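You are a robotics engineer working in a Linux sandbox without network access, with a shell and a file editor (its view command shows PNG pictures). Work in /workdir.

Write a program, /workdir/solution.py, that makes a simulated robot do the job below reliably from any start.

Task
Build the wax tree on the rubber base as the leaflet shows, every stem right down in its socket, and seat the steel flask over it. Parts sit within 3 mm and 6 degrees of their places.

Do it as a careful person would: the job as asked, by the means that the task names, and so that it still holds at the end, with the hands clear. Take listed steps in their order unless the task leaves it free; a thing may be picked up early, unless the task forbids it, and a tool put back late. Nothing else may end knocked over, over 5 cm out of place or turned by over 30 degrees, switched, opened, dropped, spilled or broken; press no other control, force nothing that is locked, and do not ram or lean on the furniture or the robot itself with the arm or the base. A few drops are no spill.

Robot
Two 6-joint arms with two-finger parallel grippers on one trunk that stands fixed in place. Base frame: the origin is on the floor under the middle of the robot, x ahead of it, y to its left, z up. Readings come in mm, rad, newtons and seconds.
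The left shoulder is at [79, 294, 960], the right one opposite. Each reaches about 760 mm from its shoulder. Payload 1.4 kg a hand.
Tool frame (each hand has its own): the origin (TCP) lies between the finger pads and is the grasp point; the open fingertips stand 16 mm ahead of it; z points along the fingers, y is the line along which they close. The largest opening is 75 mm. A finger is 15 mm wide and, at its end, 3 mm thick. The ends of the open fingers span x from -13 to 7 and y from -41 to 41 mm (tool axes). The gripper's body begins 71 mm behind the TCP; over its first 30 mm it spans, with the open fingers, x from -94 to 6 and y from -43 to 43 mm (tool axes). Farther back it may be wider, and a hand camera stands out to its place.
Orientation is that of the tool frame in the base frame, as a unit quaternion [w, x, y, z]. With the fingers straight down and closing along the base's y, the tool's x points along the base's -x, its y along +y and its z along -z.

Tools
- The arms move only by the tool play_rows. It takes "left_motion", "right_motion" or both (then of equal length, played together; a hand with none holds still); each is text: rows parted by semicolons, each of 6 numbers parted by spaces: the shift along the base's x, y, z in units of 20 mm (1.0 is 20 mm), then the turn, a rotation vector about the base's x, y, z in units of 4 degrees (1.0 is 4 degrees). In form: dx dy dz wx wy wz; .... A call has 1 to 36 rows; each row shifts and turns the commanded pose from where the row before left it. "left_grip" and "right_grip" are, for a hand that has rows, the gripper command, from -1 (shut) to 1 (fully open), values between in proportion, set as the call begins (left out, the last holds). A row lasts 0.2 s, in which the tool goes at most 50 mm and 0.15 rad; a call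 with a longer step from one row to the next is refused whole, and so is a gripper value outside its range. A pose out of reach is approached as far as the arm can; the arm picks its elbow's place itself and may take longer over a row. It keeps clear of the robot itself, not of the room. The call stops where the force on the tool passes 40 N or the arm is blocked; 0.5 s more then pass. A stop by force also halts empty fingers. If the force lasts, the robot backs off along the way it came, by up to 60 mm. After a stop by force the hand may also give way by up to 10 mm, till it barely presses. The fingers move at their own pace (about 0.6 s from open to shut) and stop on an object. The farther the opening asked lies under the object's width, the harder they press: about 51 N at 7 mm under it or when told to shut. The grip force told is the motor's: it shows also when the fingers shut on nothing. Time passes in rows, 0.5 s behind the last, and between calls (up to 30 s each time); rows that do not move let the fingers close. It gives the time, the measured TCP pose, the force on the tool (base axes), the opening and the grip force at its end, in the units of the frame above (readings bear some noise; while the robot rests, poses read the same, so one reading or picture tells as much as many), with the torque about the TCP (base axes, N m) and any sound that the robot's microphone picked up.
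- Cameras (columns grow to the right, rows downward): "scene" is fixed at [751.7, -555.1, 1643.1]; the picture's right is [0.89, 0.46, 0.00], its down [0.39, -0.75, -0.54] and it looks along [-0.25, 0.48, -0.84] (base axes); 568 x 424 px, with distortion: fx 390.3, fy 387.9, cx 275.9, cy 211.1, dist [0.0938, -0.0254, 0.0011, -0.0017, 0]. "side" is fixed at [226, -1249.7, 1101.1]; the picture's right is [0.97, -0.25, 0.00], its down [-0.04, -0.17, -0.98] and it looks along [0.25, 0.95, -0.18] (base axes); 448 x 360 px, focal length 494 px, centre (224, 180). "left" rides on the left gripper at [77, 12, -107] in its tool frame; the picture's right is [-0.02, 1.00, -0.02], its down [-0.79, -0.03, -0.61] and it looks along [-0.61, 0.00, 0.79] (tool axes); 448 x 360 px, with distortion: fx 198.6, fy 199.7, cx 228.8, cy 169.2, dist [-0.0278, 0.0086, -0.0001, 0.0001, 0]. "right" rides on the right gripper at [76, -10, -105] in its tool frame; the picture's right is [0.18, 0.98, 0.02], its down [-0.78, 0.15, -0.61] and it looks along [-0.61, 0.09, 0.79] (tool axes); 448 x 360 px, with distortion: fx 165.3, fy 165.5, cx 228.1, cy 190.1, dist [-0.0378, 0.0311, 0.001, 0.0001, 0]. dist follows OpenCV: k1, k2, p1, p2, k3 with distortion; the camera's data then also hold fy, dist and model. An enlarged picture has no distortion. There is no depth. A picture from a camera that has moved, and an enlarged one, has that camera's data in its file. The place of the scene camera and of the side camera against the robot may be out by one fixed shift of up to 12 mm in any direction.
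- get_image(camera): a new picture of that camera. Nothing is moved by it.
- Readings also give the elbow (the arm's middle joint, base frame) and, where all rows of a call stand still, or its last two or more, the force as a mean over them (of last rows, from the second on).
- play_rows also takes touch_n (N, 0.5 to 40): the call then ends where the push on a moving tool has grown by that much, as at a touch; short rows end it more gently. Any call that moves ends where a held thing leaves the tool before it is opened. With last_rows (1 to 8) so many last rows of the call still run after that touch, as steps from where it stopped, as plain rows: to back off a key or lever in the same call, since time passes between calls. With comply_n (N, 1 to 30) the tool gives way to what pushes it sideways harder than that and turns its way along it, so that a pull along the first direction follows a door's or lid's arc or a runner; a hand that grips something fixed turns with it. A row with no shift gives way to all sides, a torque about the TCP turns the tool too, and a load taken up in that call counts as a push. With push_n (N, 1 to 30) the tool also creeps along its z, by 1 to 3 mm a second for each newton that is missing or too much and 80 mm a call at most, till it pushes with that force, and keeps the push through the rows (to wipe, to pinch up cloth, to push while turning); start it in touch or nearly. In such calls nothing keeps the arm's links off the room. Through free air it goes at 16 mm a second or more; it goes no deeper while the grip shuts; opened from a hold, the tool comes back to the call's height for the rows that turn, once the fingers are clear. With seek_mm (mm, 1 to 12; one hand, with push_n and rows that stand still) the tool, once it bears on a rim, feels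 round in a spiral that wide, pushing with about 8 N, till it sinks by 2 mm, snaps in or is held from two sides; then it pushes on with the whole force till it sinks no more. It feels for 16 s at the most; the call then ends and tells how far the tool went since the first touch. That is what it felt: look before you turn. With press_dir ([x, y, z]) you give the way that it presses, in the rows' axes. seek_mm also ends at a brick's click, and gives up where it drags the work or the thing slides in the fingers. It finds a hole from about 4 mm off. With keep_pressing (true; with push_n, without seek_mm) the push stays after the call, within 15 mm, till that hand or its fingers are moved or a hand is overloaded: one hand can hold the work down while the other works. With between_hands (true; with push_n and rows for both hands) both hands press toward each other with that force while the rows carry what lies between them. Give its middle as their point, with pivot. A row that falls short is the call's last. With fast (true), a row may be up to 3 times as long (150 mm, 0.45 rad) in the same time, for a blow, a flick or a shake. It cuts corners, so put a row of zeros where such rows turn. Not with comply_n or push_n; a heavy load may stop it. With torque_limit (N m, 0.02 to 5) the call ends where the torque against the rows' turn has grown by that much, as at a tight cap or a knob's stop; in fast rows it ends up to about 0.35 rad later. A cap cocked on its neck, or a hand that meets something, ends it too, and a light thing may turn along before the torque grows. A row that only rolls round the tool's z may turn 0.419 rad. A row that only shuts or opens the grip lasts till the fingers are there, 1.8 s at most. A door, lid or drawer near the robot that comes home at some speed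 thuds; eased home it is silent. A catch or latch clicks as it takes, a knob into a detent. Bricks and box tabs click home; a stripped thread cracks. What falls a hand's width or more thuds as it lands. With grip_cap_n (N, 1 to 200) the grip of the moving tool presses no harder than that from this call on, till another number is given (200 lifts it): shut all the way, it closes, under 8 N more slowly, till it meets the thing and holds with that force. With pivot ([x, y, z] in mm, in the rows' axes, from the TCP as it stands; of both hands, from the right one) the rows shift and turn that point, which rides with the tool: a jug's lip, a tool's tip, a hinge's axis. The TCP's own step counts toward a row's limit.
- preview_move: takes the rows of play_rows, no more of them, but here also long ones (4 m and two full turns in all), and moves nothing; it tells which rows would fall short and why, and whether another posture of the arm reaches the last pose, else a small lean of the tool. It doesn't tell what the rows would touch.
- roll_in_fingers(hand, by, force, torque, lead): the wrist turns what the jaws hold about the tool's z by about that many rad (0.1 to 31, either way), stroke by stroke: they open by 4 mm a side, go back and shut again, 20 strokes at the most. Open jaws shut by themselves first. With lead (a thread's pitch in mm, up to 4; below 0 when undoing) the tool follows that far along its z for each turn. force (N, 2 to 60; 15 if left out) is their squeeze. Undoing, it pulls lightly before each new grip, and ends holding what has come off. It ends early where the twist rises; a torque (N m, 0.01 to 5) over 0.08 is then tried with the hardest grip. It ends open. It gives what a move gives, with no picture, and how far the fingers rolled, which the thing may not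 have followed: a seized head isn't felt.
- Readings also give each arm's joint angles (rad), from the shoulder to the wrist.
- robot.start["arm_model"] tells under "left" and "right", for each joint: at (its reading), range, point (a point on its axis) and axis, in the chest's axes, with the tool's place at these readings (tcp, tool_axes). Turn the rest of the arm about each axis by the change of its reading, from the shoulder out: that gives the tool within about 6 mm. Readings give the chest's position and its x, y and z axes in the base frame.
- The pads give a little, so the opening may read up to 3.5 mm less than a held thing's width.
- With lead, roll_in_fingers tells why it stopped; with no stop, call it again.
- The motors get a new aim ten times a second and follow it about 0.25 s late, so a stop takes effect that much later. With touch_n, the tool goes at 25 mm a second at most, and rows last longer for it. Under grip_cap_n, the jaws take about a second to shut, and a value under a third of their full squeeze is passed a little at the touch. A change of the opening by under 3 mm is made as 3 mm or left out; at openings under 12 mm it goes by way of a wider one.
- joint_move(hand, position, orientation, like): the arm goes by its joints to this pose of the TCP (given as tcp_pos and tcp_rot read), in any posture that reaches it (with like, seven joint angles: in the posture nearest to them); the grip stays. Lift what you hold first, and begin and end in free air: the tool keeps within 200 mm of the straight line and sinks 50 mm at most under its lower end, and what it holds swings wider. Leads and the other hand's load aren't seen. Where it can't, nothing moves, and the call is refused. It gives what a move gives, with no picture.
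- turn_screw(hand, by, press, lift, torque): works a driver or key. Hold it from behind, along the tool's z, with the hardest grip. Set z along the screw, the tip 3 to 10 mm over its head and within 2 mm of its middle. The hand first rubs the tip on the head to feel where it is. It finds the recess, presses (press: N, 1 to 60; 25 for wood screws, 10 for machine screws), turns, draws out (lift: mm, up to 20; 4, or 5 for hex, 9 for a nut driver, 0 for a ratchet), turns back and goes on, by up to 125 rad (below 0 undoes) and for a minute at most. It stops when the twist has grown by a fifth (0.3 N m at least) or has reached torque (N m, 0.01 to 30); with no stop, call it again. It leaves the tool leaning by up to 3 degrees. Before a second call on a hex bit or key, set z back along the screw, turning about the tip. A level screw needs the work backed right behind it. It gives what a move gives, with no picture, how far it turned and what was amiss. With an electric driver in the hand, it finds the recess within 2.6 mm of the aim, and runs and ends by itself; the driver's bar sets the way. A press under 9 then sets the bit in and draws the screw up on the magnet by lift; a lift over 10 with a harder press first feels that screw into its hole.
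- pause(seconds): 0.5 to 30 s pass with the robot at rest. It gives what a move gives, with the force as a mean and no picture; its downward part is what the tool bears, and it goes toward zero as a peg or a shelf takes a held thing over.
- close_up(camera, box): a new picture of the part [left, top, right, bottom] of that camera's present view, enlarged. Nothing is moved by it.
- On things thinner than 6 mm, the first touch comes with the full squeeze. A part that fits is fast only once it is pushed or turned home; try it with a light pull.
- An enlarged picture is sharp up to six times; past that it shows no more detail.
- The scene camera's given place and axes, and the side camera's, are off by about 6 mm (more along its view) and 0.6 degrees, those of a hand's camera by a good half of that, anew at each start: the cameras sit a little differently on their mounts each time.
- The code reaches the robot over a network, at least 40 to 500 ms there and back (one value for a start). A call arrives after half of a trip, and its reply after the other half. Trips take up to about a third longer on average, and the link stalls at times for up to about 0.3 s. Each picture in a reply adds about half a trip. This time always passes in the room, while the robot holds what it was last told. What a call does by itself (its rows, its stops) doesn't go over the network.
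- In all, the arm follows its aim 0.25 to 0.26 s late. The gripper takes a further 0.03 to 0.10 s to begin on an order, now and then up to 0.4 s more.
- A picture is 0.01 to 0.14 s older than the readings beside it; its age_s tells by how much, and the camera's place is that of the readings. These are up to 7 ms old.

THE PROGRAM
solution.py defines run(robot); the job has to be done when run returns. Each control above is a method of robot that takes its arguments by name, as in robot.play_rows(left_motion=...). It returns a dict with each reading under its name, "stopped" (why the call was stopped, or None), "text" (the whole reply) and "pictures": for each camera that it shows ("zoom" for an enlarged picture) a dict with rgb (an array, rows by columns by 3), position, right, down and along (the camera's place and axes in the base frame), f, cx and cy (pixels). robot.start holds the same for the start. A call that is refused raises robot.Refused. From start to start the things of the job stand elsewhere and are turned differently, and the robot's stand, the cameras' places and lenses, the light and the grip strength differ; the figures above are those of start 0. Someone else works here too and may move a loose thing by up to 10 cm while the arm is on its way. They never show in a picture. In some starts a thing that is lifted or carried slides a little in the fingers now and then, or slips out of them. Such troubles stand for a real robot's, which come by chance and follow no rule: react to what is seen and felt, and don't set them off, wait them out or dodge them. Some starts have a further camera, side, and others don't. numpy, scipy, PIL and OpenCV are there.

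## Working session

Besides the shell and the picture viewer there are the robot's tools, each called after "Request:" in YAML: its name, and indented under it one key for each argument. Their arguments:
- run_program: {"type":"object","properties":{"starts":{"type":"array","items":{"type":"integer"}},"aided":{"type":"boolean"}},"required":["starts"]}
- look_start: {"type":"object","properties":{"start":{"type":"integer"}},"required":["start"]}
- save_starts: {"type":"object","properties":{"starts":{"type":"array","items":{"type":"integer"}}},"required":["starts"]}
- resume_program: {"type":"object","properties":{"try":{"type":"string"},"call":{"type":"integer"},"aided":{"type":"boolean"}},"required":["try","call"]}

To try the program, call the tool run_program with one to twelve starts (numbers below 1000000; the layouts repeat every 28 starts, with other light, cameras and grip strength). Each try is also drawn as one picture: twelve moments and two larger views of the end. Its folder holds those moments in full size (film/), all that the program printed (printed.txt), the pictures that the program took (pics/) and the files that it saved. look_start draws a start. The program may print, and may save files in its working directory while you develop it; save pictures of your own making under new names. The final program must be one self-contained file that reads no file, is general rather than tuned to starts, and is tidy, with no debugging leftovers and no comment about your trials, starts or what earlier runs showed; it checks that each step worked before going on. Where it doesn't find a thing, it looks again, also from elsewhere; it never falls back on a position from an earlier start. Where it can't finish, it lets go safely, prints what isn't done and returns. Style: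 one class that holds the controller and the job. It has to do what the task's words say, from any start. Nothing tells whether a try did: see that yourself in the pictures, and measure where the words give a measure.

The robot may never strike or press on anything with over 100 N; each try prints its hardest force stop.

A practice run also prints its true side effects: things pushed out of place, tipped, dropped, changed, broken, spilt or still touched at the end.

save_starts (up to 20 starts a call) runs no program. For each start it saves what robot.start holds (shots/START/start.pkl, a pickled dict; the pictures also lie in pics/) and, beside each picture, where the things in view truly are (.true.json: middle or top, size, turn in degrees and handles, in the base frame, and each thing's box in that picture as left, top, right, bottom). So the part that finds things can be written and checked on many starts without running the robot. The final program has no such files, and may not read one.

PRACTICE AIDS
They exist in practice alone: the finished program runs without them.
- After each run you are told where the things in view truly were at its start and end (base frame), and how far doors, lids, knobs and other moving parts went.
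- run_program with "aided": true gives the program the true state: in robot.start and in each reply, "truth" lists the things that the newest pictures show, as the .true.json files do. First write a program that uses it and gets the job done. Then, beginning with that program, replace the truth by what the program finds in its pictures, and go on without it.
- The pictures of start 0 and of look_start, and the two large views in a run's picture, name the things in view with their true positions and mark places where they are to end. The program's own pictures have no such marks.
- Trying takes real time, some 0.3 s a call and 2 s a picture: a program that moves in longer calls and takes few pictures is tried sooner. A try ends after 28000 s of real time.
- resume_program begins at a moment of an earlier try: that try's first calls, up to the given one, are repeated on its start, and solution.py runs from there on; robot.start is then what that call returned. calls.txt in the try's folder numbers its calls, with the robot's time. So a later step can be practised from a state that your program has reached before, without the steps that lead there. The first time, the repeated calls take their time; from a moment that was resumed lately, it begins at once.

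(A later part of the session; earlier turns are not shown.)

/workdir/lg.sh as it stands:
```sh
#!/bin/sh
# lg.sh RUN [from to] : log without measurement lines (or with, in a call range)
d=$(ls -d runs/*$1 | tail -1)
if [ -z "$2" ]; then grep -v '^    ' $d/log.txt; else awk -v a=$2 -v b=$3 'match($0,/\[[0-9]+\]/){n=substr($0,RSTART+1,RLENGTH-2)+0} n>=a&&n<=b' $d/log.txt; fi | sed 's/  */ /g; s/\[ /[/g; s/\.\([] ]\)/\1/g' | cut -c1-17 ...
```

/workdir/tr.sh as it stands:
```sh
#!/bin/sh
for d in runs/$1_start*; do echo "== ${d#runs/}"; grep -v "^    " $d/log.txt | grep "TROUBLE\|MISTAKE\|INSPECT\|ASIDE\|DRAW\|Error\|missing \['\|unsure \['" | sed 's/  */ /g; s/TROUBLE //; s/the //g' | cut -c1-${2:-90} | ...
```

Request:
run_program:
  starts: [44,45,48,49,50,51,53,54,55,33,74,47]

```text
start 44: the program ran to its end; ended at 1708 s after 1014 calls; force stops 0; side effects: none; picture: runs/035_start44/film.png
truly, at the start (base frame, mm): rubber sprue base middle [471.0, 42.0, 741.0], turned 23.0 degrees; square wax sprue middle [570.0, -167.0, 798.0], turned 103.0 degrees; wax sprue hub middle [554.0, -69.0, 747.0], turned -113.0 degrees; signet ring pattern middle [664.0, 279.0, 734.0], turned -61.0 degrees; signet ring pattern middle [418.0, 377.0, 734.0], turned 91.0 degrees; signet ring pattern middle [355.0, 271.0, 734.0], turned -42.0 degrees; signet ring pattern middle [381.0, 169.0, 734.0], turned -75.0 degrees; wax sprue hub middle [312.0, 59.0, 747.0], turned 99.0 degrees; wide band pattern middle [593.0, 262.0, 755.0], turned -81.0 degrees; wide band pattern middle [528.0, 241.0, 755.0], turned -165.0 degrees; wide band pattern middle [543.0, 140.0, 755.0], turned -98.0 degrees; wide band pattern middle [560.0, 181.0, 755.0], turned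 -55.0 degrees; wax sprue hub middle [466.0, -133.0, 747.0], turned 107.0 degrees; solitaire pattern middle [495.0, 159.0, 755.0], turned -137.0 degrees; solitaire pattern middle [512.0, 200.0, 755.0], turned -175.0 degrees; solitaire pattern middle [545.0, 282.0, 755.0], turned -38.0 degrees
truly, at the end (base frame, mm): rubber sprue base middle [395.0, 37.0, 741.0], turned 47.0 degrees; square wax sprue middle [395.0, 37.0, 796.0], turned 136.0 degrees; wax sprue hub middle [395.0, 37.0, 769.0], turned -134.0 degrees; signet ring pattern middle [411.0, 53.0, 774.0], turned -134.0 degrees; signet ring pattern middle [412.0, 21.0, 774.0], turned 136.0 degrees; signet ring pattern middle [379.0, 52.0, 774.0], turned 136.0 degrees; signet ring pattern middle [380.0, 20.0, 774.0], turned 46.0 degrees; wax sprue hub middle [312.0, 59.0, 747.0], turned 99.0 degrees; wide band pattern middle [342.0, -35.0, 747.0], turned 176.0 degrees; wide band pattern middle [379.0, 51.0, 807.0], turned 137.0 degrees; wide band pattern middle [410.0, 53.0, 807.0], turned 47.0 degrees; wide band pattern middle [380.0, 21.0, 807.0], turned -133.0 degrees; wax sprue hub middle [395.0, 36.0, 803.0], turned 137.0 degrees; solitaire pattern middle [494.0, 159.0, 755.0], turned -137.0 degrees; solitaire pattern middle [511.0, 200.0, 755.0], turned -175.0 degrees; solitaire pattern middle [544.0, 281.0, 755.0], turned -38.0 degrees
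Not done (a wide band was missing). Not in place: flask, hub, wide band, solitaire, solitaire, solitaire, solitaire.
KeyError: 'gave up'
seated 10 calls 1014 time 2125 wait 1814

start 45: the program ran to its end; ended at 2740 s after 1538 calls; force stops 0; side effects: tree trunk on the floor; tree signet2 on the floor; tree hub1 on the floor; tree wide1 on the floor; tree wide2 on the floor; tree crown0 on the floor; picture: runs/035_start45/film.png
truly, at the start (base frame, mm): rubber sprue base middle [544.0, -108.0, 748.0], turned -101.0 degrees; square wax sprue middle [477.0, -247.0, 806.0], turned 146.0 degrees; wax sprue hub middle [460.0, -376.0, 754.0], turned 57.0 degrees; signet ring pattern middle [615.0, 78.0, 741.0], turned 62.0 degrees; signet ring pattern middle [443.0, -113.0, 741.0], turned 22.0 degrees; signet ring pattern middle [672.0, 255.0, 741.0], turned 139.0 degrees; signet ring pattern middle [547.0, -3.0, 741.0], turned -70.0 degrees; wax sprue hub middle [376.0, -210.0, 754.0], turned 114.0 degrees; wide band pattern middle [470.0, 160.0, 762.0], turned -31.0 degrees; wide band pattern middle [522.0, 204.0, 762.0], turned -71.0 degrees; wide band pattern middle [470.0, 116.0, 762.0], turned 121.0 degrees; wide band pattern middle [522.0, 160.0, 762.0], turned -1.0 degrees; wax sprue hub middle [371.0, -81.0, 754.0], turned 139.0 degrees; solitaire pattern middle [470.0, 204.0, 763.0], turned 96.0 degrees; solitaire pattern middle [470.0, 72.0, 763.0], turned 106.0 degrees; solitaire pattern middle [522.0, 116.0, 763.0], turned 16.0 degrees
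truly, at the end (base frame, mm): rubber sprue base middle [430.0, -458.0, 748.0], turned -133.0 degrees; square wax sprue middle [176.0, -199.0, 2.0], turned -45.0 degrees; wax sprue hub middle [345.0, -380.0, 774.0], turned -43.0 degrees; signet ring pattern middle [359.0, -393.0, 757.0], turned 137.0 degrees; signet ring pattern middle [398.0, -355.0, 741.0], turned -107.0 degrees; signet ring pattern middle [277.0, -365.0, 1.0], turned -1.0 degrees; signet ring pattern middle [389.0, -418.0, 772.0], turned -39.0 degrees; wax sprue hub middle [253.0, -370.0, 12.0], turned 25.0 degrees; wide band pattern middle [343.0, -378.0, 754.0], turned 137.0 degrees; wide band pattern middle [220.0, -189.0, 1.0], turned -32.0 degrees; wide band pattern middle [211.0, -344.0, 1.0], turned 48.0 degrees; wide band pattern middle [378.0, -368.0, 746.0], turned 137.0 degrees; wax sprue hub middle [376.0, -408.0, 756.0], turned -129.0 degrees; solitaire pattern middle [137.0, -241.0, 0.0], turned 77.0 degrees; solitaire pattern middle [392.0, -43.0, 746.0], turned 33.0 degrees; solitaire pattern middle [346.0, -340.0, 740.0], turned -3.0 degrees
Not done (the solitaire is not where it was). Not in place: flask, solitaire.
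KeyError: 'gave up'
seated 15 calls 1538 time 3890 wait 3408

start 48: the program ran to its end; ended at 2500 s after 1422 calls; force stops 0; side effects: none; picture: runs/035_start48/film.png
truly, at the start (base frame, mm): rubber sprue base middle [406.0, 52.0, 743.0], turned 137.0 degrees; square wax sprue middle [597.0, -95.0, 800.0], turned -81.0 degrees; wax sprue hub middle [441.0, -133.0, 749.0], turned -78.0 degrees; signet ring pattern middle [248.0, 332.0, 735.0], turned -115.0 degrees; signet ring pattern middle [314.0, -67.0, 735.0], turned 92.0 degrees; signet ring pattern middle [586.0, 186.0, 735.0], turned -49.0 degrees; signet ring pattern middle [519.0, -123.0, 735.0], turned 104.0 degrees; wax sprue hub middle [461.0, -51.0, 749.0], turned -49.0 degrees; wide band pattern middle [380.0, 276.0, 756.0], turned -1.0 degrees; wide band pattern middle [431.0, 284.0, 756.0], turned 145.0 degrees; wide band pattern middle [425.0, 327.0, 756.0], turned 16.0 degrees; wide band pattern middle [393.0, 189.0, 756.0], turned 164.0 degrees; wax sprue hub middle [370.0, -170.0, 749.0], turned -174.0 degrees; solitaire pattern middle [386.0, 233.0, 757.0], turned 79.0 degrees; solitaire pattern middle [374.0, 320.0, 757.0], turned -92.0 degrees; solitaire pattern middle [438.0, 240.0, 757.0], turned -1.0 degrees
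truly, at the end (base frame, mm): rubber sprue base middle [354.0, 65.0, 743.0], turned 107.0 degrees; square wax sprue middle [354.0, 65.0, 798.0], turned -72.0 degrees; wax sprue hub middle [441.0, -133.0, 749.0], turned -78.0 degrees; signet ring pattern middle [375.0, 71.0, 776.0], turned -162.0 degrees; signet ring pattern middle [361.0, 43.0, 775.0], turned 108.0 degrees; signet ring pattern middle [333.0, 58.0, 776.0], turned 18.0 degrees; signet ring pattern middle [347.0, 86.0, 775.0], turned 108.0 degrees; wax sprue hub middle [354.0, 65.0, 804.0], turned 18.0 degrees; wide band pattern middle [347.0, 85.0, 808.0], turned -72.0 degrees; wide band pattern middle [240.0, 140.0, 769.0], turned -14.0 degrees; wide band pattern middle [375.0, 71.0, 808.0], turned 18.0 degrees; wide band pattern middle [333.0, 58.0, 808.0], turned 18.0 degrees; wax sprue hub middle [354.0, 64.0, 771.0], turned -162.0 degrees; solitaire pattern middle [262.0, 204.0, 764.0], turned -65.0 degrees; solitaire pattern middle [305.0, 128.0, 774.0], turned 121.0 degrees; solitaire pattern middle [217.0, 178.0, 764.0], turned -150.0 degrees
Not done (a wide band was missing). Not in place: flask, hub, solitaire, wide band, solitaire, solitaire, solitaire.
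KeyError: 'gave up'
seated 10 calls 1422 time 3095 wait 2711

start 49: the program ran to its end; ended at 767 s after 518 calls; force stops 0; side effects: none; picture: runs/035_start49/film.png
truly, at the start (base frame, mm): rubber sprue base middle [473.0, 59.0, 743.0], turned -34.0 degrees; square wax sprue middle [476.0, -87.0, 801.0], turned -115.0 degrees; wax sprue hub middle [478.0, 256.0, 749.0], turned 155.0 degrees; signet ring pattern middle [425.0, 201.0, 736.0], turned -84.0 degrees; signet ring pattern middle [515.0, 478.0, 736.0], turned 11.0 degrees; signet ring pattern middle [269.0, 104.0, 736.0], turned 148.0 degrees; signet ring pattern middle [479.0, 307.0, 736.0], turned 100.0 degrees; wax sprue hub middle [302.0, -194.0, 749.0], turned 109.0 degrees; wide band pattern middle [308.0, 361.0, 757.0], turned -177.0 degrees; wide band pattern middle [372.0, 337.0, 757.0], turned 104.0 degrees; wide band pattern middle [357.0, 379.0, 757.0], turned -85.0 degrees; wide band pattern middle [338.0, 278.0, 757.0], turned 155.0 degrees; wax sprue hub middle [351.0, -116.0, 749.0], turned -131.0 degrees; solitaire pattern middle [354.0, 237.0, 758.0], turned -9.0 degrees; solitaire pattern middle [323.0, 319.0, 758.0], turned -126.0 degrees; solitaire pattern middle [387.0, 296.0, 758.0], turned 6.0 degrees
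truly, at the end (base frame, mm): rubber sprue base middle [324.0, 37.0, 743.0], turned -45.0 degrees; square wax sprue middle [324.0, 36.0, 799.0], turned -137.0 degrees; wax sprue hub middle [478.0, 256.0, 749.0], turned 155.0 degrees; signet ring pattern middle [339.0, 19.0, 776.0], turned -48.0 degrees; signet ring pattern middle [515.0, 478.0, 736.0], turned 11.0 degrees; signet ring pattern middle [307.0, 21.0, 776.0], turned 42.0 degrees; signet ring pattern middle [341.0, 52.0, 776.0], turned -138.0 degrees; wax sprue hub middle [302.0, -194.0, 749.0], turned 109.0 degrees; wide band pattern middle [308.0, 361.0, 757.0], turned -177.0 degrees; wide band pattern middle [372.0, 337.0, 757.0], turned 104.0 degrees; wide band pattern middle [357.0, 379.0, 757.0], turned -85.0 degrees; wide band pattern middle [338.0, 278.0, 757.0], turned 155.0 degrees; wax sprue hub middle [324.0, 36.0, 771.0], turned -48.0 degrees; solitaire pattern middle [354.0, 237.0, 758.0], turned -9.0 degrees; solitaire pattern middle [323.0, 319.0, 758.0], turned -126.0 degrees; solitaire pattern middle [387.0, 296.0, 758.0], turned 6.0 degrees
Not done (no hand can take the signet ring). Not in place: flask, hub, hub, wide band, solitaire, wide band, solitaire, wide band, solitaire, signet ring, wide band, solitaire.
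KeyError: 'gave up'
seated 5 calls 518 time 960 wait 797

start 50: the program ran to its end; ended at 1921 s after 1222 calls; force stops 0; side effects: tree base on the floor; tree trunk on the floor; tree hub0 on the floor; tree signet3 on the floor; tree hub1 on the floor; tree wide1 on the floor; picture: runs/035_start50/film.png
truly, at the start (base frame, mm): rubber sprue base middle [537.0, 75.0, 744.0], turned -84.0 degrees; square wax sprue middle [596.0, -150.0, 801.0], turned 101.0 degrees; wax sprue hub middle [456.0, -279.0, 750.0], turned -75.0 degrees; signet ring pattern middle [397.0, -81.0, 736.0], turned 43.0 degrees; signet ring pattern middle [442.0, 28.0, 736.0], turned -52.0 degrees; signet ring pattern middle [358.0, 368.0, 736.0], turned -27.0 degrees; signet ring pattern middle [377.0, 81.0, 736.0], turned 10.0 degrees; wax sprue hub middle [489.0, -126.0, 750.0], turned 82.0 degrees; wide band pattern middle [499.0, 313.0, 757.0], turned 128.0 degrees; wide band pattern middle [506.0, 270.0, 757.0], turned 14.0 degrees; wide band pattern middle [573.0, 192.0, 757.0], turned -129.0 degrees; wide band pattern middle [522.0, 183.0, 757.0], turned 91.0 degrees; wax sprue hub middle [430.0, -164.0, 750.0], turned -41.0 degrees; solitaire pattern middle [550.0, 322.0, 758.0], turned 114.0 degrees; solitaire pattern middle [557.0, 279.0, 758.0], turned -44.0 degrees; solitaire pattern middle [565.0, 235.0, 758.0], turned -108.0 degrees
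truly, at the end (base frame, mm): rubber sprue base middle [408.0, -63.0, 4.0], turned -133.0 degrees; square wax sprue middle [316.0, 62.0, 2.0], turned -134.0 degrees; wax sprue hub middle [53.0, 323.0, 10.0], turned -60.0 degrees; signet ring pattern middle [352.0, 34.0, 736.0], turned -119.0 degrees; signet ring pattern middle [229.0, -74.0, 49.0], turned 11.0 degrees; signet ring pattern middle [319.0, 57.0, 736.0], turned -91.0 degrees; signet ring pattern middle [328.0, -84.0, -4.0], turned 31.0 degrees; wax sprue hub middle [365.0, 10.0, 6.0], turned -132.0 degrees; wide band pattern middle [310.0, 31.0, 737.0], turned -125.0 degrees; wide band pattern middle [574.0, -278.0, 1.0], turned 159.0 degrees; wide band pattern middle [150.0, -77.0, 50.0], turned 162.0 degrees; wide band pattern middle [299.0, 170.0, 1.0], turned 11.0 degrees; wax sprue hub middle [211.0, 193.0, 6.0], turned 90.0 degrees; solitaire pattern middle [251.0, -104.0, -5.0], turned 115.0 degrees; solitaire pattern middle [182.0, -147.0, 48.0], turned 147.0 degrees; solitaire pattern middle [265.0, -148.0, -5.0], turned -176.0 degrees
Not done (the base is not to be seen). Not in place: flask.
KeyError: 'gave up'
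seated 16 calls 1222 time 2880 wait 2452

start 51: the program ran to its end; ended at 754 s after 514 calls; force stops 0; side effects: none; picture: runs/035_start51/film.png
truly, at the start (base frame, mm): rubber sprue base middle [426.0, -1.0, 749.0], turned 150.0 degrees; square wax sprue middle [467.0, -95.0, 806.0], turned 3.0 degrees; wax sprue hub middle [433.0, -342.0, 755.0], turned -168.0 degrees; signet ring pattern middle [294.0, 45.0, 742.0], turned 13.0 degrees; signet ring pattern middle [600.0, 168.0, 742.0], turned 15.0 degrees; signet ring pattern middle [589.0, 101.0, 742.0], turned 75.0 degrees; signet ring pattern middle [407.0, 419.0, 742.0], turned 47.0 degrees; wax sprue hub middle [407.0, -198.0, 755.0], turned 60.0 degrees; wide band pattern middle [486.0, 343.0, 763.0], turned -112.0 degrees; wide band pattern middle [539.0, 212.0, 763.0], turned -31.0 degrees; wide band pattern middle [487.0, 255.0, 763.0], turned -129.0 degrees; wide band pattern middle [487.0, 211.0, 763.0], turned 38.0 degrees; wax sprue hub middle [559.0, -2.0, 755.0], turned -142.0 degrees; solitaire pattern middle [538.0, 344.0, 763.0], turned 41.0 degrees; solitaire pattern middle [538.0, 300.0, 763.0], turned -99.0 degrees; solitaire pattern middle [539.0, 256.0, 763.0], turned -110.0 degrees
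truly, at the end (base frame, mm): rubber sprue base middle [350.0, -88.0, 749.0], turned 139.0 degrees; square wax sprue middle [351.0, -88.0, 805.0], turned -41.0 degrees; wax sprue hub middle [433.0, -342.0, 755.0], turned -168.0 degrees; signet ring pattern middle [375.0, 21.0, 742.0], turned 4.0 degrees; signet ring pattern middle [603.0, 166.0, 742.0], turned 14.0 degrees; signet ring pattern middle [401.0, 87.0, 742.0], turned -1.0 degrees; signet ring pattern middle [325.0, 123.0, 742.0], turned 134.0 degrees; wax sprue hub middle [407.0, -198.0, 755.0], turned 60.0 degrees; wide band pattern middle [486.0, 343.0, 763.0], turned -112.0 degrees; wide band pattern middle [539.0, 212.0, 763.0], turned -31.0 degrees; wide band pattern middle [487.0, 255.0, 763.0], turned -129.0 degrees; wide band pattern middle [487.0, 211.0, 763.0], turned 38.0 degrees; wax sprue hub middle [351.0, -88.0, 777.0], turned -131.0 degrees; solitaire pattern middle [538.0, 344.0, 763.0], turned 41.0 degrees; solitaire pattern middle [538.0, 300.0, 763.0], turned -99.0 degrees; solitaire pattern middle [539.0, 256.0, 763.0], turned -110.0 degrees
Not done (the signet ring is not where it was). Not in place: flask, hub, hub, signet ring, wide band, solitaire, signet ring, wide band, solitaire, signet ring, wide band, solitaire, signet ring, wide band, solitaire.
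KeyError: 'gave up'
seated 2 calls 514 time 899 wait 720

start 53: the program ran to its end; ended at 1512 s after 965 calls; force stops 0; side effects: none; picture: runs/035_start53/film.png
truly, at the start (base frame, mm): rubber sprue base middle [355.0, -221.0, 745.0], turned -30.0 degrees; square wax sprue middle [408.0, -343.0, 803.0], turned 123.0 degrees; wax sprue hub middle [498.0, -280.0, 751.0], turned -58.0 degrees; signet ring pattern middle [345.0, 199.0, 738.0], turned 90.0 degrees; signet ring pattern middle [489.0, -104.0, 738.0], turned -41.0 degrees; signet ring pattern middle [657.0, 42.0, 738.0], turned -63.0 degrees; signet ring pattern middle [501.0, -164.0, 738.0], turned -116.0 degrees; wax sprue hub middle [337.0, -44.0, 751.0], turned -2.0 degrees; wide band pattern middle [525.0, 41.0, 759.0], turned 113.0 degrees; wide band pattern middle [473.0, 43.0, 759.0], turned 157.0 degrees; wide band pattern middle [472.0, -1.0, 759.0], turned 136.0 degrees; wide band pattern middle [522.0, -47.0, 759.0], turned 79.0 degrees; wax sprue hub middle [265.0, -257.0, 751.0], turned 111.0 degrees; solitaire pattern middle [527.0, 85.0, 759.0], turned -145.0 degrees; solitaire pattern middle [524.0, -3.0, 759.0], turned 103.0 degrees; solitaire pattern middle [475.0, 87.0, 759.0], turned -104.0 degrees
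truly, at the end (base frame, mm): rubber sprue base middle [354.0, -220.0, 745.0], turned -30.0 degrees; square wax sprue middle [354.0, -220.0, 801.0], turned -121.0 degrees; wax sprue hub middle [354.0, -220.0, 807.0], turned -31.0 degrees; signet ring pattern middle [343.0, -240.0, 778.0], turned -120.0 degrees; signet ring pattern middle [366.0, -200.0, 778.0], turned -120.0 degrees; signet ring pattern middle [335.0, -209.0, 778.0], turned 150.0 degrees; signet ring pattern middle [374.0, -232.0, 778.0], turned -30.0 degrees; wax sprue hub middle [354.0, -220.0, 773.0], turned 60.0 degrees; wide band pattern middle [366.0, -202.0, 811.0], turned 59.0 degrees; wide band pattern middle [297.0, 18.0, 752.0], turned -133.0 degrees; wide band pattern middle [343.0, -239.0, 811.0], turned 59.0 degrees; wide band pattern middle [373.0, -232.0, 811.0], turned -31.0 degrees; wax sprue hub middle [265.0, -257.0, 751.0], turned 111.0 degrees; solitaire pattern middle [524.0, 82.0, 759.0], turned -145.0 degrees; solitaire pattern middle [520.0, -6.0, 759.0], turned 103.0 degrees; solitaire pattern middle [472.0, 84.0, 759.0], turned -105.0 degrees
Not done (a wide band was missing). Not in place: flask, hub, solitaire, solitaire, wide band, solitaire, solitaire.
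KeyError: 'gave up'
seated 10 calls 965 time 1915 wait 1647

start 54: the program ran to its end; ended at 1893 s after 1082 calls; force stops 0; side effects: none; picture: runs/035_start54/film.png
truly, at the start (base frame, mm): rubber sprue base middle [442.0, -29.0, 749.0], turned 97.0 degrees; square wax sprue middle [462.0, -168.0, 807.0], turned 80.0 degrees; wax sprue hub middle [414.0, 75.0, 755.0], turned 180.0 degrees; signet ring pattern middle [582.0, 100.0, 742.0], turned -13.0 degrees; signet ring pattern middle [606.0, 196.0, 742.0], turned 46.0 degrees; signet ring pattern middle [361.0, 167.0, 742.0], turned 56.0 degrees; signet ring pattern middle [284.0, -154.0, 742.0], turned 114.0 degrees; wax sprue hub middle [279.0, -46.0, 755.0], turned 158.0 degrees; wide band pattern middle [449.0, 217.0, 763.0], turned -88.0 degrees; wide band pattern middle [499.0, 231.0, 763.0], turned -164.0 degrees; wide band pattern middle [437.0, 259.0, 763.0], turned -122.0 degrees; wide band pattern middle [461.0, 174.0, 763.0], turned 177.0 degrees; wax sprue hub middle [345.0, -206.0, 755.0], turned -157.0 degrees; solitaire pattern middle [474.0, 316.0, 764.0], turned 163.0 degrees; solitaire pattern middle [487.0, 273.0, 764.0], turned 83.0 degrees; solitaire pattern middle [425.0, 301.0, 764.0], turned 130.0 degrees
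truly, at the end (base frame, mm): rubber sprue base middle [340.0, 29.0, 749.0], turned 138.0 degrees; square wax sprue middle [340.0, 30.0, 805.0], turned 49.0 degrees; wax sprue hub middle [340.0, 30.0, 777.0], turned 138.0 degrees; signet ring pattern middle [357.0, 14.0, 782.0], turned -42.0 degrees; signet ring pattern middle [323.0, 45.0, 782.0], turned 138.0 degrees; signet ring pattern middle [325.0, 13.0, 782.0], turned -132.0 degrees; signet ring pattern middle [355.0, 47.0, 782.0], turned -132.0 degrees; wax sprue hub middle [340.0, 30.0, 845.0], turned 140.0 degrees; wide band pattern middle [324.0, 45.0, 815.0], turned -43.0 degrees; wide band pattern middle [356.0, 15.0, 815.0], turned 137.0 degrees; wide band pattern middle [325.0, 14.0, 815.0], turned 47.0 degrees; wide band pattern middle [355.0, 46.0, 815.0], turned -133.0 degrees; wax sprue hub middle [340.0, 30.0, 811.0], turned -133.0 degrees; solitaire pattern middle [326.0, 13.0, 849.0], turned 50.0 degrees; solitaire pattern middle [323.0, 45.0, 849.0], turned 140.0 degrees; solitaire pattern middle [354.0, 47.0, 849.0], turned -130.0 degrees
The tree is built and the flask is seated.
seated 17 calls 1082 time 2524 wait 2158

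start 55: the program ran to its end; ended at 776 s after 516 calls; force stops 0; side effects: none; picture: runs/035_start55/film.png
truly, at the start (base frame, mm): rubber sprue base middle [472.0, -73.0, 741.0], turned -81.0 degrees; square wax sprue middle [526.0, -273.0, 799.0], turned 75.0 degrees; wax sprue hub middle [366.0, -151.0, 747.0], turned -56.0 degrees; signet ring pattern middle [346.0, 201.0, 734.0], turned 47.0 degrees; signet ring pattern middle [622.0, 238.0, 734.0], turned -1.0 degrees; signet ring pattern middle [481.0, 247.0, 734.0], turned -156.0 degrees; signet ring pattern middle [351.0, -60.0, 734.0], turned -154.0 degrees; wax sprue hub middle [368.0, -361.0, 747.0], turned 39.0 degrees; wide band pattern middle [505.0, 178.0, 755.0], turned 134.0 degrees; wide band pattern middle [477.0, 79.0, 755.0], turned 152.0 degrees; wide band pattern middle [539.0, 50.0, 755.0], turned 124.0 degrees; wide band pattern middle [527.0, 93.0, 755.0], turned -43.0 degrees; wax sprue hub middle [473.0, -165.0, 747.0], turned 10.0 degrees; solitaire pattern middle [455.0, 164.0, 755.0], turned 76.0 degrees; solitaire pattern middle [516.0, 135.0, 755.0], turned -13.0 degrees; solitaire pattern middle [488.0, 37.0, 755.0], turned 21.0 degrees
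truly, at the end (base frame, mm): rubber sprue base middle [331.0, 29.0, 741.0], turned -46.0 degrees; square wax sprue middle [331.0, 29.0, 797.0], turned 133.0 degrees; wax sprue hub middle [366.0, -151.0, 747.0], turned -56.0 degrees; signet ring pattern middle [314.0, 13.0, 774.0], turned 43.0 degrees; signet ring pattern middle [617.0, 239.0, 734.0], turned 3.0 degrees; signet ring pattern middle [346.0, 12.0, 774.0], turned -47.0 degrees; signet ring pattern middle [348.0, 44.0, 774.0], turned -137.0 degrees; wax sprue hub middle [368.0, -361.0, 747.0], turned 39.0 degrees; wide band pattern middle [505.0, 178.0, 755.0], turned 134.0 degrees; wide band pattern middle [477.0, 79.0, 755.0], turned 152.0 degrees; wide band pattern middle [539.0, 50.0, 755.0], turned 124.0 degrees; wide band pattern middle [527.0, 93.0, 755.0], turned -43.0 degrees; wax sprue hub middle [331.0, 29.0, 769.0], turned 43.0 degrees; solitaire pattern middle [455.0, 164.0, 755.0], turned 76.0 degrees; solitaire pattern middle [516.0, 135.0, 755.0], turned -13.0 degrees; solitaire pattern middle [488.0, 37.0, 755.0], turned 21.0 degrees
Not done (the left hand does not get round the signet ring). Not in place: flask, hub, hub, wide band, solitaire, wide band, solitaire, wide band, solitaire, signet ring, wide band, solitaire.
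KeyError: 'gave up'
seated 5 calls 516 time 925 wait 767

start 33: the program ran to its end; ended at 1999 s after 1063 calls; force stops 0; side effects: none; picture: runs/035_start33/film.png
truly, at the start (base frame, mm): rubber sprue base middle [522.0, -225.0, 751.0], turned -161.0 degrees; square wax sprue middle [709.0, -118.0, 809.0], turned 57.0 degrees; wax sprue hub middle [677.0, 24.0, 757.0], turned 132.0 degrees; signet ring pattern middle [514.0, -142.0, 744.0], turned 109.0 degrees; signet ring pattern middle [651.0, 234.0, 744.0], turned 94.0 degrees; signet ring pattern middle [600.0, 201.0, 744.0], turned 153.0 degrees; signet ring pattern middle [433.0, 239.0, 744.0], turned 169.0 degrees; wax sprue hub middle [473.0, -368.0, 757.0], turned -3.0 degrees; wide band pattern middle [461.0, 128.0, 765.0], turned -99.0 degrees; wide band pattern middle [471.0, 85.0, 765.0], turned -98.0 degrees; wide band pattern middle [522.0, 98.0, 765.0], turned 133.0 degrees; wide band pattern middle [533.0, 56.0, 765.0], turned 20.0 degrees; wax sprue hub middle [595.0, -62.0, 757.0], turned 105.0 degrees; solitaire pattern middle [482.0, 43.0, 765.0], turned 94.0 degrees; solitaire pattern middle [511.0, 141.0, 765.0], turned -36.0 degrees; solitaire pattern middle [493.0, 0.0, 765.0], turned -104.0 degrees
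truly, at the end (base frame, mm): rubber sprue base middle [463.0, -237.0, 751.0], turned -156.0 degrees; square wax sprue middle [463.0, -237.0, 807.0], turned 24.0 degrees; wax sprue hub middle [677.0, 24.0, 757.0], turned 132.0 degrees; signet ring pattern middle [454.0, -216.0, 784.0], turned 114.0 degrees; signet ring pattern middle [472.0, -258.0, 784.0], turned -66.0 degrees; signet ring pattern middle [442.0, -246.0, 784.0], turned 24.0 degrees; signet ring pattern middle [484.0, -228.0, 784.0], turned 24.0 degrees; wax sprue hub middle [463.0, -237.0, 813.0], turned 24.0 degrees; wide band pattern middle [357.0, 31.0, 748.0], turned 36.0 degrees; wide band pattern middle [471.0, -257.0, 817.0], turned 114.0 degrees; wide band pattern middle [454.0, -217.0, 817.0], turned 114.0 degrees; wide band pattern middle [483.0, -228.0, 817.0], turned 23.0 degrees; wax sprue hub middle [463.0, -237.0, 779.0], turned 114.0 degrees; solitaire pattern middle [481.0, 41.0, 765.0], turned 95.0 degrees; solitaire pattern middle [509.0, 140.0, 765.0], turned -32.0 degrees; solitaire pattern middle [492.0, -1.0, 765.0], turned -105.0 degrees
Not done (the wide band lies otherwise than it seemed). Not in place: flask, hub, wide band, solitaire, solitaire, solitaire, solitaire.
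KeyError: 'gave up'
seated 10 calls 1063 time 2344 wait 2030

start 74: the program ran to its end; ended at 832 s after 583 calls; force stops 0; side effects: none; picture: runs/035_start74/film.png
truly, at the start (base frame, mm): rubber sprue base middle [499.0, -87.0, 751.0], turned 155.0 degrees; square wax sprue middle [614.0, -119.0, 809.0], turned 118.0 degrees; wax sprue hub middle [390.0, -207.0, 757.0], turned 123.0 degrees; signet ring pattern middle [564.0, 246.0, 744.0], turned 151.0 degrees; signet ring pattern middle [690.0, 43.0, 744.0], turned 145.0 degrees; signet ring pattern middle [514.0, -185.0, 744.0], turned -24.0 degrees; signet ring pattern middle [633.0, -18.0, 744.0], turned 139.0 degrees; wax sprue hub middle [644.0, -221.0, 757.0], turned -16.0 degrees; wide band pattern middle [541.0, 161.0, 765.0], turned -99.0 degrees; wide band pattern middle [522.0, 121.0, 765.0], turned -81.0 degrees; wide band pattern middle [504.0, 81.0, 765.0], turned -18.0 degrees; wide band pattern middle [457.0, 103.0, 765.0], turned 161.0 degrees; wax sprue hub middle [508.0, -282.0, 757.0], turned 167.0 degrees; solitaire pattern middle [559.0, 201.0, 765.0], turned 50.0 degrees; solitaire pattern middle [511.0, 223.0, 765.0], turned 177.0 degrees; solitaire pattern middle [493.0, 183.0, 765.0], turned -99.0 degrees
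truly, at the end (base frame, mm): rubber sprue base middle [403.0, 10.0, 751.0], turned 137.0 degrees; square wax sprue middle [403.0, 10.0, 807.0], turned 140.0 degrees; wax sprue hub middle [390.0, -207.0, 757.0], turned 123.0 degrees; signet ring pattern middle [421.0, -4.0, 784.0], turned -38.0 degrees; signet ring pattern middle [676.0, 51.0, 751.0], turned 80.0 degrees; signet ring pattern middle [385.0, 24.0, 784.0], turned 142.0 degrees; signet ring pattern middle [389.0, -8.0, 784.0], turned 52.0 degrees; wax sprue hub middle [403.0, 10.0, 779.0], turned 52.0 degrees; wide band pattern middle [541.0, 161.0, 765.0], turned -99.0 degrees; wide band pattern middle [522.0, 121.0, 765.0], turned -81.0 degrees; wide band pattern middle [504.0, 81.0, 765.0], turned -18.0 degrees; wide band pattern middle [457.0, 103.0, 765.0], turned 161.0 degrees; wax sprue hub middle [508.0, -282.0, 757.0], turned 167.0 degrees; solitaire pattern middle [559.0, 201.0, 765.0], turned 50.0 degrees; solitaire pattern middle [511.0, 223.0, 765.0], turned 177.0 degrees; solitaire pattern middle [493.0, 183.0, 765.0], turned -99.0 degrees
Not done (no hand can take the signet ring). Not in place: flask, hub, hub, wide band, solitaire, wide band, solitaire, signet ring, wide band, solitaire, wide band, solitaire.
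KeyError: 'gave up'
seated 5 calls 583 time 984 wait 810

start 47: the program ran to its end; ended at 2250 s after 1123 calls; force stops 0; side effects: none; picture: runs/035_start47/film.png
truly, at the start (base frame, mm): rubber sprue base middle [511.0, 6.0, 761.0], turned 19.0 degrees; square wax sprue middle [710.0, -184.0, 818.0], turned -158.0 degrees; wax sprue hub middle [477.0, -124.0, 767.0], turned -7.0 degrees; signet ring pattern middle [750.0, 68.0, 753.0], turned 58.0 degrees; signet ring pattern middle [669.0, 76.0, 753.0], turned 146.0 degrees; signet ring pattern middle [695.0, 231.0, 753.0], turned 125.0 degrees; signet ring pattern middle [365.0, -133.0, 753.0], turned -100.0 degrees; wax sprue hub middle [467.0, -325.0, 767.0], turned 57.0 degrees; wide band pattern middle [549.0, 262.0, 774.0], turned -67.0 degrees; wide band pattern middle [568.0, 161.0, 774.0], turned 69.0 degrees; wide band pattern middle [520.0, 179.0, 774.0], turned 34.0 degrees; wide band pattern middle [583.0, 203.0, 774.0], turned -157.0 degrees; wax sprue hub middle [630.0, -235.0, 767.0], turned 92.0 degrees; solitaire pattern middle [598.0, 244.0, 775.0], turned 25.0 degrees; solitaire pattern middle [553.0, 120.0, 775.0], turned 142.0 degrees; solitaire pattern middle [504.0, 138.0, 775.0], turned 18.0 degrees
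truly, at the end (base frame, mm): rubber sprue base middle [402.0, 23.0, 761.0], turned 40.0 degrees; square wax sprue middle [402.0, 23.0, 816.0], turned -140.0 degrees; wax sprue hub middle [402.0, 23.0, 822.0], turned 41.0 degrees; signet ring pattern middle [417.0, 6.0, 793.0], turned 130.0 degrees; signet ring pattern middle [387.0, 40.0, 793.0], turned 130.0 degrees; signet ring pattern middle [419.0, 38.0, 793.0], turned 40.0 degrees; signet ring pattern middle [384.0, 9.0, 793.0], turned 40.0 degrees; wax sprue hub middle [467.0, -325.0, 767.0], turned 57.0 degrees; wide band pattern middle [522.0, 357.0, 754.0], turned -106.0 degrees; wide band pattern middle [547.0, 155.0, 774.0], turned 101.0 degrees; wide band pattern middle [388.0, 40.0, 826.0], turned -49.0 degrees; wide band pattern middle [418.0, 38.0, 826.0], turned -142.0 degrees; wax sprue hub middle [402.0, 23.0, 789.0], turned 130.0 degrees; solitaire pattern middle [581.0, 237.0, 775.0], turned 23.0 degrees; solitaire pattern middle [531.0, 114.0, 775.0], turned 140.0 degrees; solitaire pattern middle [483.0, 136.0, 775.0], turned 19.0 degrees
Not done (no hand can take the wide band). Not in place: flask, hub, solitaire, wide band, solitaire, wide band, solitaire, solitaire.
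KeyError: 'gave up'
seated 9 calls 1123 time 2472 wait 2132
```

```bash
cd /workdir; ./tr.sh 035 60 | sed 's/is not where it was/NOT THERE/g; s/signet ring/signet/g; s/wide band/band/g; s/\(ASIDE [a-z]*\) [0-9.]*/\1/g'
```

```text
== 035_start33
[114] base NOT THERE;[234] sprue does not go in;[379] sprue does not go in;ASIDE band;[982] a band was missing;[988] band lies otherwise than it seemed;ASIDE band;[1019] a band was missing;ASIDE band;[1048] a band was missing;[1057] band lies otherwise than it seemed;KeyError: 'gave up';
== 035_start44
MISTAKE signet [404. 185. 741.] False;missing [] unsure ['flask', 'solitaire', 'solitaire'];[466] signet NOT THERE;ASIDE band;[903] a band was missing;ASIDE band;[932] a band was missing;ASIDE band;[958] a band was missing;ASIDE band;[984] a band was missing;ASIDE band;[1009] a band was missing;KeyError: 'gave up';
== 035_start45
missing [] unsure ['solitaire', 'band', 'solitaire', 'w;[614] hub NOT THERE;[693] band NOT THERE;ASIDE band;INSPECT band;ASIDE band;ASIDE band;[821] a band was missing;[1004] hub NOT THERE;[1021] hub NOT THERE;[1200] left hand does not get round solitaire;[1232] solitaire NOT THERE;INSPECT solitaire;ASIDE solitaire;[1326] solitaire NOT THERE;[1410] hub NOT THERE;ASIDE solitaire;[1431] a solitaire was missing;[1477] solitaire NOT THERE;[1491] solitaire NOT THERE;[1524] solitaire NOT THERE;ASIDE solitaire;KeyError: 'gave up';
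== 035_start47
MISTAKE sprue [ 713. -186. 820.] False;INSPECT signet;DRAW signet [758. 65. 750.] left 0.0 [ -0. 0.6 0.8 3.7 ;INSPECT signet;DRAW signet [743. 76. 750.] left 0.0 [ -0.2 0.5 0.8 3.7;INSPECT signet;DRAW signet [720. 91. 750.] left 0.0 [ 0.2 0.7 0.7 9.8 ;INSPECT signet;DRAW signet [675. 75. 750.] left 0.0 [-0.8 0.1 0.5 9. 1;INSPECT signet;DRAW signet [702. 230. 749.] left 0.0 [-0. 0.9 0.5 14.6;[737] signet NOT THERE;INSPECT signet;DRAW signet [703. 230. 749.] left 0.0 [-0. 0.9 0.5 14.6;[761] left arm does not reach that far;DRAW signet [704. 231. 751.] left 0.0 [ 0.2 0.7 0.7 9.8;[859] signet NOT THERE;[983] band lies otherwise than it seemed;[996] left hand does not get round band;[1019] left arm was stopped: stopped in row 11 (left hand): ;[1088] band lies otherwise than it seemed;INSPECT band;INSPECT band;[1103] no hand can take band;INSPECT band;[1110] no hand can take band;INSPECT band;[1116] no hand can take band;INSPECT band;[1122] no hand can take band;KeyError: 'gave up';
== 035_start48
MISTAKE band [ 375. -579. 755.] False;MISTAKE signet [249. 332. 735.] False;missing ['signet'] unsure [];[267] hub NOT THERE;[492] hub does not go in;[778] a signet was missing;[799] left hand did not get hold of signet;ASIDE signet;[857] a signet was missing;[1134] band NOT THERE;[1311] a band was missing;[1318] band NOT THERE;INSPECT band;[1399] a band was missing;INSPECT band;[1417] a band was missing;KeyError: 'gave up';
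== 035_start49
missing [] unsure ['solitaire', 'solitaire'];INSPECT signet;INSPECT signet;[499] no hand can take signet;INSPECT signet;[504] no hand can take signet;INSPECT signet;[508] no hand can take signet;INSPECT signet;[512] no hand can take signet;INSPECT signet;[515] no hand can take signet;KeyError: 'gave up';
== 035_start50
[739] band NOT THERE;[1085] flask NOT THERE;[1098] base is not to be seen;[1134] base is not to be seen;[1173] base is not to be seen;[1212] base is not to be seen;ASIDE flask;KeyError: 'gave up';
== 035_start51
missing [] unsure ['solitaire', 'solitaire'];[310] right hand did not get hold of signet;[325] signet NOT THERE;[365] signet NOT THERE;[393] signet NOT THERE;[503] signet NOT THERE;ASIDE signet;KeyError: 'gave up';
== 035_start53
[151] hub NOT THERE;INSPECT signet;ASIDE band;[820] a band was missing;ASIDE band;[847] a band was missing;ASIDE band;[886] a band was missing;ASIDE band;[925] a band was missing;ASIDE band;[961] a band was missing;KeyError: 'gave up';
== 035_start54
[362] signet NOT THERE;
== 035_start55
missing [] unsure ['sprue'];[428] left hand does not get round signet;[442] left hand does not get round signet;[473] left arm does not reach that far;[493] left hand does not get round signet;[510] left hand does not get round signet;KeyError: 'gave up';
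== 035_start74
missing [] unsure ['solitaire', 'signet'];INSPECT signet;DRAW signet [689. 23. 743.] left 0.0 [ 0.9 0.4 -0.1 8.9;INSPECT signet;INSPECT signet;[561] no hand can take signet;INSPECT signet;[567] no hand can take signet;INSPECT signet;[572] no hand can take signet;INSPECT signet;[575] no hand can take signet;INSPECT signet;[581] no hand can take signet;KeyError: 'gave up';
```

```bash
cd /workdir; for s in 44 53 33; do echo == $s; ./lg.sh 035_start$s | grep -v "dock\|fit \[\|ck \[\|closed\|turn\|bearings\|SEARCH" | awk '/^site/{print} /tree signet/{p=1} p' | grep -v "tree signet" | head -24 | cut -c1-110; done
```

```text
== 44
site [469 40] 29 19
costs [7 6] [6]
PICK hub [465 -126 746] right 16.1 [-0.6 0 -0.8 19 0 30.4] pitch 50
 in hand [-1.4 -0.1 -0.3 0 -0.9 -0.2]
 direct 4.6 passing inf
INSERT hub right [0.01 0 1 ]
costs [5 44 4 4] [5 5 4 16]
PICK wide band [538 148 754] left 7.9 [-0.2 -0 -1 5 -0 14 ] pitch 80
 in hand [1.3 -0.1 0.9 -0.1 2.1 -0.8]
 direct 2.2 passing inf
INSERT wide band left [0.39 0.4 0.83]
costs [5 44 4] [5 4 40]
PICK wide band [554 189 753] left 7.9 [-0.2 -0 -1 5 -0 14 ] pitch 80
 in hand [3.5 0.4 1.9 0.1 -2.1 -1.4]
 direct 1.8 passing inf
INSERT wide band left [-0.39 -0.42 0.82]
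costs [5 5] [5 41]
PICK wide band [521 249 753] left 7.9 [-0 0 -1 -4 0 18] pitch 89
 in hand [-0.1 -0.2 -0.1 -1 0.1 -0.9]
 direct 1.5 passing inf
INSERT wide band left [-0.42 0.38 0.82]
costs [41] [41]
PICK wide band [585 271 753] left 7.9 [-0 0 -1 5 0 14] pitch 89
 in hand [2.7 -0.2 0.9 -0.3 0.3 -0.3]
== 53
site [345 -216] 22 25
costs [9 7] [7]
PICK hub [484 -281 749] right 16.1 [-0.6 0 -0.8 19 -0 30.4] pitch 50
 in hand [0.8 0.1 0.6 0.2 -0.1 0.2]
 direct 5.2 passing inf
INSERT hub right [0.01 -0.02 1 ]
costs [4 4 4 6] [4 6 5 4]
PICK wide band [511 -47 758] right 7.9 [-0.3 0 -0.9 10 0 11 ] pitch 70
 in hand [-0.5 0 1.3 -0.1 5 -0.9]
 direct 1.9 passing inf
INSERT wide band right [0.5 -0.29 0.82]
costs [5 4 6] [4 6 5]
PICK wide band [461 -1 758] right 7.9 [-0 0 -1 -0 0 15] pitch 90
 in hand [2 -0.2 1.9 -0.4 -1.7 0 ]
 direct 2.4 passing inf
INSERT wide band right [-0.28 -0.5 0.82]
costs [4 6] [4 7]
PICK wide band [463 43 757] right 7.9 [0.2 0 -1 -0 0 15 ] pitch 80
 in hand [0.8 -0.5 0.3 -2.4 -4.5 -1 ]
 direct inf passing inf
ASIDE wide band 1.028610504494393
costs [6] [6 40]
PICK wide band [515 40 757] left 7.9 [-0.2 -0 -1 0 -0 15 ] pitch 80
 in hand [-0.2 0.4 0.8 -2.2 2.7 -1.8]
== 33
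site [523 -223] 38 26
site [474 -224] 29 25
site [476 -220] 30 26
site [470 -234] 29 26
costs [41 7] [7]
PICK hub [481 -364 754] right 16.1 [-0.6 0 -0.8 19 0 30.4] pitch 50
 in hand [-2.7 -0.2 0 -0.2 -0.3 0.7]
 direct 5.5 passing inf
INSERT hub right [0 -0 1]
costs [4 4 4 4] [14 4 40 14]
PICK wide band [535 62 762] right 7.9 [-0.8 0 -0.6 10 0 11 ] pitch 40
 in hand [-0.1 -0.1 -0.1 -0.4 -1.2 -0.7]
 direct 11.8 passing inf
INSERT wide band right [0.52 0.24 0.82]
costs [4 4 4] [4 40 12]
PICK wide band [524 105 762] left 7.9 [-0.5 -0 -0.9 5 -0 14 ] pitch 60
 in hand [-1.2 0.3 -0.2 -0.6 -2.3 1.9]
 direct 1.5 passing inf
INSERT wide band left [-0.24 0.52 0.82]
costs [13 12] [40 12]
PICK wide band [474 91 762] right 7.9 [-0.5 0 -0.9 5 0 14 ] pitch 60
 in hand [-0.2 -0.5 -0.1 -2.4 1 2.1]
 direct 6.8 passing inf
INSERT wide band right [0.24 -0.52 0.82]
```

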